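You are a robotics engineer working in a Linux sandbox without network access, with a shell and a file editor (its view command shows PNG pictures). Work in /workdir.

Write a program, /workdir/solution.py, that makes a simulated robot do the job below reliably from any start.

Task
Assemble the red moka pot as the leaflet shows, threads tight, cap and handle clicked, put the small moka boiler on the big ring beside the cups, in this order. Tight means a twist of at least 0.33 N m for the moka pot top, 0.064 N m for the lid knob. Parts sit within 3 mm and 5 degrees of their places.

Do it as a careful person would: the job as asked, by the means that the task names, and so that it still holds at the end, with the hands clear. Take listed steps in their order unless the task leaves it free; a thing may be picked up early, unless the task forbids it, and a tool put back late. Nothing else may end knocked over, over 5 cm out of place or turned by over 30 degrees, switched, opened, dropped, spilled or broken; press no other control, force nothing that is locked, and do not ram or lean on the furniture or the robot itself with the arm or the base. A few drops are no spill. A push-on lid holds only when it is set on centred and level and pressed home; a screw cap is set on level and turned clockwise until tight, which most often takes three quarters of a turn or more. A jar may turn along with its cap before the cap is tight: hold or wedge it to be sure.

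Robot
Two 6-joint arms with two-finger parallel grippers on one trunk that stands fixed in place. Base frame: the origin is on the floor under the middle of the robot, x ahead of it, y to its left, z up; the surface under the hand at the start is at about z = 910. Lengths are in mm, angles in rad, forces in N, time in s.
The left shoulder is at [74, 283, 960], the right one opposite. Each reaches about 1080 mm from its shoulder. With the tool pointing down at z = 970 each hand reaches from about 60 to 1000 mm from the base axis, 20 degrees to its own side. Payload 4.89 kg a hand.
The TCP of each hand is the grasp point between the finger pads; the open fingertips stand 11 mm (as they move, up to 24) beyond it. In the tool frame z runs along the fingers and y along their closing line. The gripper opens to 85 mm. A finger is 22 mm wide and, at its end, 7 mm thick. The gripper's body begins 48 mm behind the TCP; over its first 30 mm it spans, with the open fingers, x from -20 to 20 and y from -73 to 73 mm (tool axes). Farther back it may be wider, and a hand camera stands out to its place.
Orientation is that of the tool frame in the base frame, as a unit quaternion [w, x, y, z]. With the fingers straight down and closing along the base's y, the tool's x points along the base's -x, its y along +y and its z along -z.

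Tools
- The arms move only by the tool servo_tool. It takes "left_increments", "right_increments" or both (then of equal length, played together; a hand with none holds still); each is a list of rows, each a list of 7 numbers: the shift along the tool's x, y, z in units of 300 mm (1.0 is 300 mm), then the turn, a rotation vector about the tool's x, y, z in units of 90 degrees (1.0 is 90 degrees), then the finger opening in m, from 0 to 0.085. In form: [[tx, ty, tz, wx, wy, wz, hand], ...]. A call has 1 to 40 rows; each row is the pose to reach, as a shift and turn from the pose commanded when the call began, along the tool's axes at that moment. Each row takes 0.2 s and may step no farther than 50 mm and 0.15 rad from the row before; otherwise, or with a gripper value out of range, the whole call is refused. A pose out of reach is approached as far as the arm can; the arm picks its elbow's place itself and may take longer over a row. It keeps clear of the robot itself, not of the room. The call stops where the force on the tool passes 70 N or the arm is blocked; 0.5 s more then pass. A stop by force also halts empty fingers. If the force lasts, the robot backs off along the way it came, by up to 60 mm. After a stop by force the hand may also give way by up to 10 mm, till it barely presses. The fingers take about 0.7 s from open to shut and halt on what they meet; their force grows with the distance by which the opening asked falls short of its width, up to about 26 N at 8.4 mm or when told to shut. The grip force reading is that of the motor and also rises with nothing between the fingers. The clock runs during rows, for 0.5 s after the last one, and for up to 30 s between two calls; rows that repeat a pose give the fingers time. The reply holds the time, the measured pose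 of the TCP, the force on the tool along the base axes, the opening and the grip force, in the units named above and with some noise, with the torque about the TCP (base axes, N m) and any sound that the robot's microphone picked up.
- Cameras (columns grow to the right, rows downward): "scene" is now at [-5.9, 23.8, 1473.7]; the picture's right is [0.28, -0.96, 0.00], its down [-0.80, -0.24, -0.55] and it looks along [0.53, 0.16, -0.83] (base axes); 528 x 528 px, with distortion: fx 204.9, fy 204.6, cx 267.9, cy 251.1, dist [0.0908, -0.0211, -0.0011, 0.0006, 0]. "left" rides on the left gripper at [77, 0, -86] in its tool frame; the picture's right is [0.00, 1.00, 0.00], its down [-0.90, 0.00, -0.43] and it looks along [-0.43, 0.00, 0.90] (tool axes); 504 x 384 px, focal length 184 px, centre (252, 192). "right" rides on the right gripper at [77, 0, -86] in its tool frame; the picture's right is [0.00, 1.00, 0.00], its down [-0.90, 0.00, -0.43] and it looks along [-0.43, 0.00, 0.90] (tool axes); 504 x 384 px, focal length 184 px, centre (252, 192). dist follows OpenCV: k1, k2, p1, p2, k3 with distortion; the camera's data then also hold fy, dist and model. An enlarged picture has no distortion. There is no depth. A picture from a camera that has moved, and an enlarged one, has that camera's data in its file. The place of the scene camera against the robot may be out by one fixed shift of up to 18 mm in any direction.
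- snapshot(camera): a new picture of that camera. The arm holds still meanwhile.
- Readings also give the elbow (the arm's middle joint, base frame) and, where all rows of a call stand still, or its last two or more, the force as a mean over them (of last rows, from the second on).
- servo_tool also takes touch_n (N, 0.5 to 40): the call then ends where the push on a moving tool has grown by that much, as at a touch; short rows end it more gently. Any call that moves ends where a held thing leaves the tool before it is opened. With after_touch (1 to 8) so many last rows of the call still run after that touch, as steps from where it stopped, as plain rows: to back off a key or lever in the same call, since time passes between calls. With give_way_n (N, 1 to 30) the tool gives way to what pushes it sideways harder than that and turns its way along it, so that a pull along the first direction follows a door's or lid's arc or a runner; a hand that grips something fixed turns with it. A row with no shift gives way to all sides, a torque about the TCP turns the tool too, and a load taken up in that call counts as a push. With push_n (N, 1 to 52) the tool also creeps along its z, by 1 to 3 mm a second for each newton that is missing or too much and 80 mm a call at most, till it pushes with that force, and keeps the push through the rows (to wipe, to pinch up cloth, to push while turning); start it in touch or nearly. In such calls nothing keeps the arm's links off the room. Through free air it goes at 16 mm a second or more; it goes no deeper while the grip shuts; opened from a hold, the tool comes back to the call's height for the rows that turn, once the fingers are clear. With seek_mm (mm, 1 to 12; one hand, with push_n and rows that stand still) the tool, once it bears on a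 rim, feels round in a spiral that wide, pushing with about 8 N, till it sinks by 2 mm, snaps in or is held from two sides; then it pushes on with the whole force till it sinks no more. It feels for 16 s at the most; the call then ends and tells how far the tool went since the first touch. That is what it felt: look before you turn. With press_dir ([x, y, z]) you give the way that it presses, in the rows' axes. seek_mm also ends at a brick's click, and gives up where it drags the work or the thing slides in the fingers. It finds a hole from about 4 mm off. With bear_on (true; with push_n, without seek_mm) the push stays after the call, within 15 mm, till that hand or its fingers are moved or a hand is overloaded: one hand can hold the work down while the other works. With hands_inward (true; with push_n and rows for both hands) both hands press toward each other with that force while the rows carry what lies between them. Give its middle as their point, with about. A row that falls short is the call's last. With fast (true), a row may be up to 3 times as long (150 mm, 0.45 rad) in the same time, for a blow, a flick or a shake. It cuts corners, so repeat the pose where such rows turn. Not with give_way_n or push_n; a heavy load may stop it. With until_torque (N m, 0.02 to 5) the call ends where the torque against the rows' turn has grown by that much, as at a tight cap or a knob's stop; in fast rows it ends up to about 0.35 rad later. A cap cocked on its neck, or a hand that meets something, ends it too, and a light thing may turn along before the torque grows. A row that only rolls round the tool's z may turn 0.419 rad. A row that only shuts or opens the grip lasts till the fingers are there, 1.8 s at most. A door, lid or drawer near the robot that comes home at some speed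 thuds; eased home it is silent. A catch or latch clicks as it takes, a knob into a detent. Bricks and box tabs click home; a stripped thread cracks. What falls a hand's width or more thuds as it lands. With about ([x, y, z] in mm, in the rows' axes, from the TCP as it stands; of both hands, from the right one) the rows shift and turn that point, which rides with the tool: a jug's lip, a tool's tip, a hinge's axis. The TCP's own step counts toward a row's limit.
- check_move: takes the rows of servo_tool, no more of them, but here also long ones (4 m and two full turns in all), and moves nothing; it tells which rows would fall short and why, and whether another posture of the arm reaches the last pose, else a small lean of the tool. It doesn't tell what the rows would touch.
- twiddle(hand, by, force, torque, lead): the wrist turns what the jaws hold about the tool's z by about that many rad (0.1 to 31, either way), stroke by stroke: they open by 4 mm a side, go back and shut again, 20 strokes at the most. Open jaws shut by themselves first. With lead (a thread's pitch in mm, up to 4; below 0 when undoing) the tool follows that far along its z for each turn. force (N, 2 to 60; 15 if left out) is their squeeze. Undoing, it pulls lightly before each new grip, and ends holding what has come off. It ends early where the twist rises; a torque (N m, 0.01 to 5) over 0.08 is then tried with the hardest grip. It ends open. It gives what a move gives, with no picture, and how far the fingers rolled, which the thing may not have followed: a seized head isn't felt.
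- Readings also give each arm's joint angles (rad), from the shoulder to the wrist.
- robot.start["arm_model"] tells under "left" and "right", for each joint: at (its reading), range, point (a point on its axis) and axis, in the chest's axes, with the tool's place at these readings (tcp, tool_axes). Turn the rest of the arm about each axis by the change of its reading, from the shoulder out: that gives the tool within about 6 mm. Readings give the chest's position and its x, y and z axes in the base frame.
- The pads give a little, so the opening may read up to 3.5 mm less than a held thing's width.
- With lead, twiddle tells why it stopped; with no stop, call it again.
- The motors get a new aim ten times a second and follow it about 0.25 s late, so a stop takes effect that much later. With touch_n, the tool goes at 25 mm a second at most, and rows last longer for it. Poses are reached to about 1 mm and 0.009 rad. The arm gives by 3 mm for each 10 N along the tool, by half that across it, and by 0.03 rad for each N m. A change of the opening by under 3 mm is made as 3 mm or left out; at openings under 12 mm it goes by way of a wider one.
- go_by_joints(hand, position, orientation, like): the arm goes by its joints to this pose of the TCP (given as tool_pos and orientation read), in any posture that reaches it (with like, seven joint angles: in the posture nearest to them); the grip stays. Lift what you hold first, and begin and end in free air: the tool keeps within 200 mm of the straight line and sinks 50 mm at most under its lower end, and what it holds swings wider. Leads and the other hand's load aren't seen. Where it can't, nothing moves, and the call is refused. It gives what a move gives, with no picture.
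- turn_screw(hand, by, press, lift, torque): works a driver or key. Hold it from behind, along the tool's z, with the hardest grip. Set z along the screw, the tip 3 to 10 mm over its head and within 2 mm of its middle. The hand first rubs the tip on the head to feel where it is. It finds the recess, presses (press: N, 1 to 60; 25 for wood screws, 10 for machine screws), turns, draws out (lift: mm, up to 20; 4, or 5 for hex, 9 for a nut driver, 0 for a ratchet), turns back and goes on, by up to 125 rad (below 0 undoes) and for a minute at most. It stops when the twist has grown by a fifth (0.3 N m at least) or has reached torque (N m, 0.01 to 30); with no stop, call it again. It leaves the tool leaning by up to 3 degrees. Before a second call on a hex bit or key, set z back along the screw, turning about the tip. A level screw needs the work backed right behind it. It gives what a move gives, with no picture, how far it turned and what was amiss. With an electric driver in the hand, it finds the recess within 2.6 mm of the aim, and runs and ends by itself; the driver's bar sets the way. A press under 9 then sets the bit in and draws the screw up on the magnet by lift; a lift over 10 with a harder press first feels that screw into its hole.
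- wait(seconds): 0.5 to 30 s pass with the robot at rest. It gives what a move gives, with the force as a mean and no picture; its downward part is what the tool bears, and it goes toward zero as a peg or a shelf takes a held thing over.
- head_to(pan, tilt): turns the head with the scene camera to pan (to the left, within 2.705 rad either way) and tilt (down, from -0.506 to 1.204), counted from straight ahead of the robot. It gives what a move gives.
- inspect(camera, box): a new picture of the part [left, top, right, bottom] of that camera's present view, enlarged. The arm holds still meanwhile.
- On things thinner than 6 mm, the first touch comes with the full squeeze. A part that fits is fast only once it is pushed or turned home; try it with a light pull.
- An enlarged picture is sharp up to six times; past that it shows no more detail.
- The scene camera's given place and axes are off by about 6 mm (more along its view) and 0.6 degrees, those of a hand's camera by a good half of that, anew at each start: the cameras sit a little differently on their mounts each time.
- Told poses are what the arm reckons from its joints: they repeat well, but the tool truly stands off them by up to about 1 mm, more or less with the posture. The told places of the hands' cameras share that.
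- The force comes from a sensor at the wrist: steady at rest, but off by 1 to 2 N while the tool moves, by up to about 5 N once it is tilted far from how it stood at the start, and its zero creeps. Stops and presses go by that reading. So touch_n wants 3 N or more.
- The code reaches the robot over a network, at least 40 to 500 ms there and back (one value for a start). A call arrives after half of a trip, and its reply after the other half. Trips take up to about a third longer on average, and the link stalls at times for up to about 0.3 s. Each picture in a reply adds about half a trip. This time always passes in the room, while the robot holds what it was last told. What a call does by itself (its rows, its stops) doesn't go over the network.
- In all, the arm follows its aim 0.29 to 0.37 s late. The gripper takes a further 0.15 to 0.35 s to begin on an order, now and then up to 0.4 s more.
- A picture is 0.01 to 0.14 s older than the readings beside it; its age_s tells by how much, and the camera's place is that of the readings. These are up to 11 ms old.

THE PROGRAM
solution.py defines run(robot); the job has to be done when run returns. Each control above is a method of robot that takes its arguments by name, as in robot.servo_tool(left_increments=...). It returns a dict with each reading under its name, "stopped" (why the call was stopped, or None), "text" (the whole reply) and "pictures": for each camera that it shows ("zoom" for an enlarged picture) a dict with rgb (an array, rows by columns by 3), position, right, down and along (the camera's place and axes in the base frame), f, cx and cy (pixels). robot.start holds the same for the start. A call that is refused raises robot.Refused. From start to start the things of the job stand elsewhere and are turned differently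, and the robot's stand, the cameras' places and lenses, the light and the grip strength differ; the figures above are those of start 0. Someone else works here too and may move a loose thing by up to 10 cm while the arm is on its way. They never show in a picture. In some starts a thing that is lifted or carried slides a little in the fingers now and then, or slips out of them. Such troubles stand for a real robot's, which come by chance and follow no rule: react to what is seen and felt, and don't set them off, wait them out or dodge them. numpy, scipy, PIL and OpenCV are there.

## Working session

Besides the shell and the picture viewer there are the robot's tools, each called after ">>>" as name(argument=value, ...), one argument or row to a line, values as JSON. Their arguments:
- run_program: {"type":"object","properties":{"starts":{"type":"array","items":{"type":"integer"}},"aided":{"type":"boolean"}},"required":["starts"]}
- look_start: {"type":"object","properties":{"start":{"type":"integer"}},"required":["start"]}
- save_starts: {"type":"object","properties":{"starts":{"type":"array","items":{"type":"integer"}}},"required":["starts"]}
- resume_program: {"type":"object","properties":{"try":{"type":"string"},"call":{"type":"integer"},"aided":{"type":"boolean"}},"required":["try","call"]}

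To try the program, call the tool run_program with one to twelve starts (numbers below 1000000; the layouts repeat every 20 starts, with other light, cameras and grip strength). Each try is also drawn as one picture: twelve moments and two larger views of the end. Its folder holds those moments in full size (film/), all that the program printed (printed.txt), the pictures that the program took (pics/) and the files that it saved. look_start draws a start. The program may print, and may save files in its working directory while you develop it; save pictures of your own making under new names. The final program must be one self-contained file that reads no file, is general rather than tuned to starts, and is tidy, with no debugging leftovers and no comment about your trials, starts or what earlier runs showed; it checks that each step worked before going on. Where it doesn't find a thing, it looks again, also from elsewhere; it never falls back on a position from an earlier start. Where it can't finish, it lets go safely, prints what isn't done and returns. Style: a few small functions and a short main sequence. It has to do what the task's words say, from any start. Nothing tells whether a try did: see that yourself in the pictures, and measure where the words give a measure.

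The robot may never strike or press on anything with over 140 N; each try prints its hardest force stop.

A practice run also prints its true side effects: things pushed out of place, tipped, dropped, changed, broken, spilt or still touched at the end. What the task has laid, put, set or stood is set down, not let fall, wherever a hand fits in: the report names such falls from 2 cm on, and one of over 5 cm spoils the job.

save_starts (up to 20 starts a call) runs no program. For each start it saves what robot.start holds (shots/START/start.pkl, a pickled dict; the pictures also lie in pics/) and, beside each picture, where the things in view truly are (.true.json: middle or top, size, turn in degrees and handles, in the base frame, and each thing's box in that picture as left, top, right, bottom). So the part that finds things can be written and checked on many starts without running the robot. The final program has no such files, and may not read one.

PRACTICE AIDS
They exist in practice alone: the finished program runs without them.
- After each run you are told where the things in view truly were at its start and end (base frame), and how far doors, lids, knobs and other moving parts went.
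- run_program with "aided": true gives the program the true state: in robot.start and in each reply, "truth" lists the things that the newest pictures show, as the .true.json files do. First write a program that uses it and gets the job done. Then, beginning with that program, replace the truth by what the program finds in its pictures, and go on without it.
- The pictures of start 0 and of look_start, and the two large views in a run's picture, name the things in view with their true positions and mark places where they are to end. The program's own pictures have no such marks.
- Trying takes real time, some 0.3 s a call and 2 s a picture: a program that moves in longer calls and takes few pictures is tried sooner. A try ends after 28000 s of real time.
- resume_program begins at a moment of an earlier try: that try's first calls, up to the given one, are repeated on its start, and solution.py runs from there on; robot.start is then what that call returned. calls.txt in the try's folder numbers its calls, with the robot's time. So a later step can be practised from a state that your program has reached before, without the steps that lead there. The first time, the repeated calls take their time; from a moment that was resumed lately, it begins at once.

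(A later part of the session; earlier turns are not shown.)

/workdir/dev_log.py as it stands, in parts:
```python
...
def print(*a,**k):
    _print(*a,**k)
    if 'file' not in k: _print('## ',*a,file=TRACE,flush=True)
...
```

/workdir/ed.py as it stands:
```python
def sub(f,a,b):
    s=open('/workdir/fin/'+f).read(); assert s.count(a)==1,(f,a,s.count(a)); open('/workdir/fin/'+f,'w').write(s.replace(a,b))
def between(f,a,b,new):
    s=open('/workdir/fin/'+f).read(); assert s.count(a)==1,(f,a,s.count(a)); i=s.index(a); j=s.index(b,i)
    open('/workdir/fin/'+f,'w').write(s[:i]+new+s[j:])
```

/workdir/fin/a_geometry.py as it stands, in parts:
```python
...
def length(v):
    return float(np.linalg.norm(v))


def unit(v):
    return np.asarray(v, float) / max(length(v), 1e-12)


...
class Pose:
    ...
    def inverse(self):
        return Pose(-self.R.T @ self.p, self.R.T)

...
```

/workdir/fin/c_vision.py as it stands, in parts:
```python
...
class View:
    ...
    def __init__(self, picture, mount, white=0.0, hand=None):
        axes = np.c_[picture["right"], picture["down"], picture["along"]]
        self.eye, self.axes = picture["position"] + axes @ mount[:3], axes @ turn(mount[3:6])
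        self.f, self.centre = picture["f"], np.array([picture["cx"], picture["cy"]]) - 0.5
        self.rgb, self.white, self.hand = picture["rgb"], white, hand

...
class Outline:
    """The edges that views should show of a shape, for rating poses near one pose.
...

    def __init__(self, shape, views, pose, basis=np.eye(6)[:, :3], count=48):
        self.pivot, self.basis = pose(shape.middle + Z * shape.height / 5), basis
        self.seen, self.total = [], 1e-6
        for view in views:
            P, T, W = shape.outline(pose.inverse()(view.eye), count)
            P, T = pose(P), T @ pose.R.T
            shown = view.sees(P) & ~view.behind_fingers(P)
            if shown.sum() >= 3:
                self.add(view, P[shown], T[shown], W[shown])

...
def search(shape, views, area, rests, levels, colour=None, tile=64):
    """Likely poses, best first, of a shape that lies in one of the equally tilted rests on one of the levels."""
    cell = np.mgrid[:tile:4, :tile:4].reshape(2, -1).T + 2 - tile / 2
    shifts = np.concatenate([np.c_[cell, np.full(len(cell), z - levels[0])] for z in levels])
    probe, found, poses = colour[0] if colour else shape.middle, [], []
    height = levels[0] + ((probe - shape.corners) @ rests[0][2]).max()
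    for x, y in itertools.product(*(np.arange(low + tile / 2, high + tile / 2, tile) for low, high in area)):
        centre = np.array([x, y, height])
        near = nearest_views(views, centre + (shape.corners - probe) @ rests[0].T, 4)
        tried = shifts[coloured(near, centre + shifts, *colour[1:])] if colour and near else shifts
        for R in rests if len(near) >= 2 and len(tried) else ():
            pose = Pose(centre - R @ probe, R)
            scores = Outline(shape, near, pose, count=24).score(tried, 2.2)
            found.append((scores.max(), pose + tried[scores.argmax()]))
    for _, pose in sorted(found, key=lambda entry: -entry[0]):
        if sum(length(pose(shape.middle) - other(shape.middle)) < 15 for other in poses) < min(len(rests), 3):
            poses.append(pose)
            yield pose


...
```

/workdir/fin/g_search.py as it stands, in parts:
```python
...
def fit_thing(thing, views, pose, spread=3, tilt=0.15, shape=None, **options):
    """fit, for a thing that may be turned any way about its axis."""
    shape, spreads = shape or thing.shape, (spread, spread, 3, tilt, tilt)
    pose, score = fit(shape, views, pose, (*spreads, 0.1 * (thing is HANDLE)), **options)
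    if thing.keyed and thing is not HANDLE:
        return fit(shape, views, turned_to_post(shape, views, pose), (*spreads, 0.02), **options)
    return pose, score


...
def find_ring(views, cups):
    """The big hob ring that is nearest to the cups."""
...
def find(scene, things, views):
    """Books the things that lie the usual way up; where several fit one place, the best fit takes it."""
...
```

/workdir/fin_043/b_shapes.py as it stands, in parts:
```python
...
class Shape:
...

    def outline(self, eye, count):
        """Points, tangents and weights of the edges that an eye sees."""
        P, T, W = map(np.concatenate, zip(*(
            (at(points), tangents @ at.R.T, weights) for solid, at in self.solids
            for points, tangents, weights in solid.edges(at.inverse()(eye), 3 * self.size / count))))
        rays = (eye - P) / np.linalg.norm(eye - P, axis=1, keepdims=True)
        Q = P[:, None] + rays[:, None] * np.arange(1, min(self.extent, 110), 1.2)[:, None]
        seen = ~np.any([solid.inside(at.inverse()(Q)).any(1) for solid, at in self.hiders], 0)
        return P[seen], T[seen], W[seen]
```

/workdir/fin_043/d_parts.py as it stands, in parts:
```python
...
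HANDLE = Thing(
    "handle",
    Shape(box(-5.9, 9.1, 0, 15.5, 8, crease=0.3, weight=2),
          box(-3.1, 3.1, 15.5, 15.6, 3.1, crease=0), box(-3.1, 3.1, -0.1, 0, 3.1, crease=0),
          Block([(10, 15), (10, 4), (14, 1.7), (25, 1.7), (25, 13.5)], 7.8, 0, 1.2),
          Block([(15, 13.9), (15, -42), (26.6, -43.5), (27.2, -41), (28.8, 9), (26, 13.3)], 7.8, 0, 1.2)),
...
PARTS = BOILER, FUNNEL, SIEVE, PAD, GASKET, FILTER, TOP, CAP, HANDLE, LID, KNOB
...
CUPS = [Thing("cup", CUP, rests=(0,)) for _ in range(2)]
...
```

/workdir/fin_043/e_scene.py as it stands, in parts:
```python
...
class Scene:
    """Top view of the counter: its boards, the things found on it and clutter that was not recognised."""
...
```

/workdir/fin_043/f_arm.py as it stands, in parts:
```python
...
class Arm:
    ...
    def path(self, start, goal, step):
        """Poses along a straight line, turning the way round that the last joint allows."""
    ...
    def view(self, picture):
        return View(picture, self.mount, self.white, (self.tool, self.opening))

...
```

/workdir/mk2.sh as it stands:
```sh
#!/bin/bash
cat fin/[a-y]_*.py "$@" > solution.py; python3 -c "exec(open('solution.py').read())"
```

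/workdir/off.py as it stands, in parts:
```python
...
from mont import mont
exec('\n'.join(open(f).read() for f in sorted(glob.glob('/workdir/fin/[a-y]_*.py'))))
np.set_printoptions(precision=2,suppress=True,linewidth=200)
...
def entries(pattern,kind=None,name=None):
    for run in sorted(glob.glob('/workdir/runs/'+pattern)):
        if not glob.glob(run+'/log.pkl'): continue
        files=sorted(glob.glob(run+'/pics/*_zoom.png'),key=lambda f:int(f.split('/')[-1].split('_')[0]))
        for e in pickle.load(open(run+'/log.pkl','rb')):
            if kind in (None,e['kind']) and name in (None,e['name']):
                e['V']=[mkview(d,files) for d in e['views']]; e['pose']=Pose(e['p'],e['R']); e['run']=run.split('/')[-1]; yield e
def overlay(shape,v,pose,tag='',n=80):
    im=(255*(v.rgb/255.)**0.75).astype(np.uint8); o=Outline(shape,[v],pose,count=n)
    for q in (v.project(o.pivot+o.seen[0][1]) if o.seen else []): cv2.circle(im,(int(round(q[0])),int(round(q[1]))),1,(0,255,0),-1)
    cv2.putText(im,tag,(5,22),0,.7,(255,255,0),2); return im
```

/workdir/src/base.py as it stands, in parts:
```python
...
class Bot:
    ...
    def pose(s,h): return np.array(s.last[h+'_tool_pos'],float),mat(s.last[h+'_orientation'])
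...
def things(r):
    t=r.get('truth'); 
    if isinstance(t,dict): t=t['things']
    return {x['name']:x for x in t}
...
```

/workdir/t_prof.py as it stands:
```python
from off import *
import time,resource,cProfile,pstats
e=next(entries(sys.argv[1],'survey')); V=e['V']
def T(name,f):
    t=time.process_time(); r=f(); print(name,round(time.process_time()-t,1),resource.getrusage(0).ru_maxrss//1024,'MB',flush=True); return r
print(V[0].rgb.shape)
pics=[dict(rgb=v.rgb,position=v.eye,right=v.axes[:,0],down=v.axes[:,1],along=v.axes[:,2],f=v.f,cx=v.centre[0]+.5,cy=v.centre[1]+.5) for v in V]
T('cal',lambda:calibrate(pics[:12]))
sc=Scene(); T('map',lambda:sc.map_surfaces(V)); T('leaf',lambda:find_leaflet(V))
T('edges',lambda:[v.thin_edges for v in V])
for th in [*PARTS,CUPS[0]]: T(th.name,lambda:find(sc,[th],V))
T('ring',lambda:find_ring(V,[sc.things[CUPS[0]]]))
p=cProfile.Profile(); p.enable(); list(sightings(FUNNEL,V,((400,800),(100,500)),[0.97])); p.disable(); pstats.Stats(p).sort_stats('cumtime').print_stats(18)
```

```bash
cd /workdir && export OMP_NUM_THREADS=1 OPENBLAS_NUM_THREADS=1 && cat > /tmp/e.py <<'EOF'
import sys; sys.path.insert(0,'/workdir')
from ed import *
sub('b_shapes.py','''    def outline(self, eye, count):
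''','''    @lru_cache(maxsize=3000)
    def sketch(self, direction):
        """A coarse outline, as seen from about a hand camera's height in a direction."""
        return self.outline(330 * unit(direction), 24)

    def outline(self, eye, count=48):
''')
sub('c_vision.py','def __init__(self, shape, views, pose, basis=np.eye(6)[:, :3], count=48):','def __init__(self, shape, views, pose, basis=np.eye(6)[:, :3], coarse=False):')
sub('c_vision.py','''            P, T, W = shape.outline(pose.inverse()(view.eye), count)
''','''            eye = pose.inverse()(view.eye)
            P, T, W = shape.sketch(tuple(np.round(8 * unit(eye)))) if coarse else shape.outline(eye)
''')
sub('c_vision.py','Outline(shape, near, pose, count=24)','Outline(shape, near, pose, coarse=True)')
EOF
python3 /tmp/e.py; sed -i 's/,count=n)/)/' off.py; sed -i "s/^print(V\[0\].rgb.shape)/T('load',lambda:0)/" t_prof.py;  python3 t_prof.py 043_start24 | cut -c1-150 | head -36
```

```text
load 0.0 115 MB
cal 4.2 282 MB
map 3.7 282 MB
leaf 1.6 282 MB
edges 0.6 282 MB
boiler 2.2 282 MB
funnel 2.6 282 MB
sieve 2.5 282 MB
coffee pad 1.3 282 MB
gasket 2.0 282 MB
filter disc 2.5 282 MB
top 11.3 282 MB
cap 1.2 282 MB
handle 7.7 282 MB
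lid 2.2 282 MB
knob 2.1 282 MB
cup 1.6 282 MB
ring 0.7 282 MB
         1617720 function calls in 5.777 seconds

   Ordered by: cumulative time
   List reduced from 187 to 18 due to restriction <18>

   ncalls  tottime  percall  cumtime  percall filename:lineno(function)
        9    0.000    0.000    5.777    0.642 <string>:1054(sightings)
        9    0.027    0.003    5.258    0.584 <string>:406(search)
     6573    0.529    0.000    3.532    0.001 <string>:322(matches)
     1160    0.003    0.000    3.467    0.003 <string>:331(score)
     1168    0.009    0.000    3.463    0.003 {built-in method builtins.sum}
     5403    0.009    0.000    3.453    0.001 <string>:332(<genexpr>)
    23128    1.306    0.000    2.170    0.000 <string>:239(project)
     1128    0.110    0.000    1.884    0.002 <string>:295(__init__)
    12334    0.228    0.000    1.221    0.000 <string>:328(<genexpr>)
     4095    0.193    0.000    0.980    0.000 <string>:306(add)
     7304    0.011    0.000    0.847    0.000 <string>:205(pick_pixels)
     7304    0.799    0.000    0.799    0.000 {remap}
```

```bash
cd /workdir && export OMP_NUM_THREADS=1 OPENBLAS_NUM_THREADS=1 && cat > /tmp/e.py <<'EOF'
import sys; sys.path.insert(0,'/workdir')
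from ed import *
sub('g_search.py','    if thing.keyed and thing is not HANDLE:','    if thing.keyed and thing is not HANDLE and score > 0.15:')
EOF
python3 /tmp/e.py; cat > t_s.py <<'EOF'
from off import *
import time
N={'boiler':'small moka boiler','funnel':'moka pot funnel','sieve':'sieve insert','coffee pad':'coffee pad','gasket':'rubber gasket','filter disc':'filter disc','top':'moka pot top','cap':'splash cap','handle':'moka pot handle','lid':'moka pot lid','knob':'lid knob'}
for run in sys.argv[1:]:
  for e in entries(run,'survey'):
    sc=Scene(); t=time.time(); find(sc,[*PARTS,*CUPS],e['V']); out=[]
    for th in PARTS:
        T=e['T'].get(N[th.name]); q=sc.things.get(th)
        d=q and T and length((q(th.shape.middle)-T['centre'])[:2])
        if q is None or d is None or d>(16 if th is HANDLE else 7): out.append((th.name,d and round(d),T and T['tilt']))
    r=find_ring(e['V'],[sc.things[c] for c in CUPS if c in sc.things])
    print(e['run'],out,sum(c in sc.things for c in CUPS),r.p.round(),round(time.time()-t),flush=True)
EOF
(python3 t_s.py '041_*' '043_start2*' '043_start30' > /tmp/c1.txt 2>&1 &) ; timeout 570 python3 t_s.py '042_*' '043_start3[2-9]' > /tmp/c2.txt 2>&1; sleep 20; cat /tmp/c1.txt /tmp/c2.txt
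```

```text
041_start17 [] 2 [ 897. -294.  912.] 33
041_start18 [] 2 [ 846. -196.  912.] 33
041_start19 [] 2 [ 745. -294.  912.] 33
041_start20 [] 2 [ 746. -196.  911.] 30
041_start29 [] 1 [ 847. -143.  913.] 32
041_start31 [] 2 [ 795. -245.  911.] 32
041_start33 [] 1 [ 896. -145.  911.] 31
041_start34 [] 2 [ 896. -345.  911.] 29
043_start24 [('funnel', None, 56), ('cap', None, 90)] 2 [ 744. -294.  911.] 30
043_start28 [] 2 [ 797. -295.  912.] 31
043_start30 [] 2 [ 847. -245.  912.] 30
042_start21 [] 2 [ 745. -344.  911.] 34
042_start22 [] 2 [ 745. -196.  912.] 31
042_start23 [] 2 [ 745. -246.  911.] 32
042_start25 [] 2 [ 696. -246.  911.] 30
042_start26 [] 2 [ 746. -195.  912.] 31
042_start27 [] 2 [ 796. -296.  911.] 30
042_start49 [] 1 [ 845. -146.  911.] 30
042_start54 [] 2 [ 895. -345.  912.] 31
043_start32 [] 2 [ 796. -247.  912.] 31
043_start35 [] 2 [ 744. -346.  911.] 32
043_start36 [] 2 [ 695. -296.  911.] 31
```

```bash
cd /workdir && rm -rf runs/044_*; ./mk2.sh dev_log.py; (while true; do free -m | awk 'NR==2{print strftime("%T"),$3,$7}'; sleep 10; done > /tmp/mem.txt 2>&1 &) ; sleep 1
```

```text
(no output)
```

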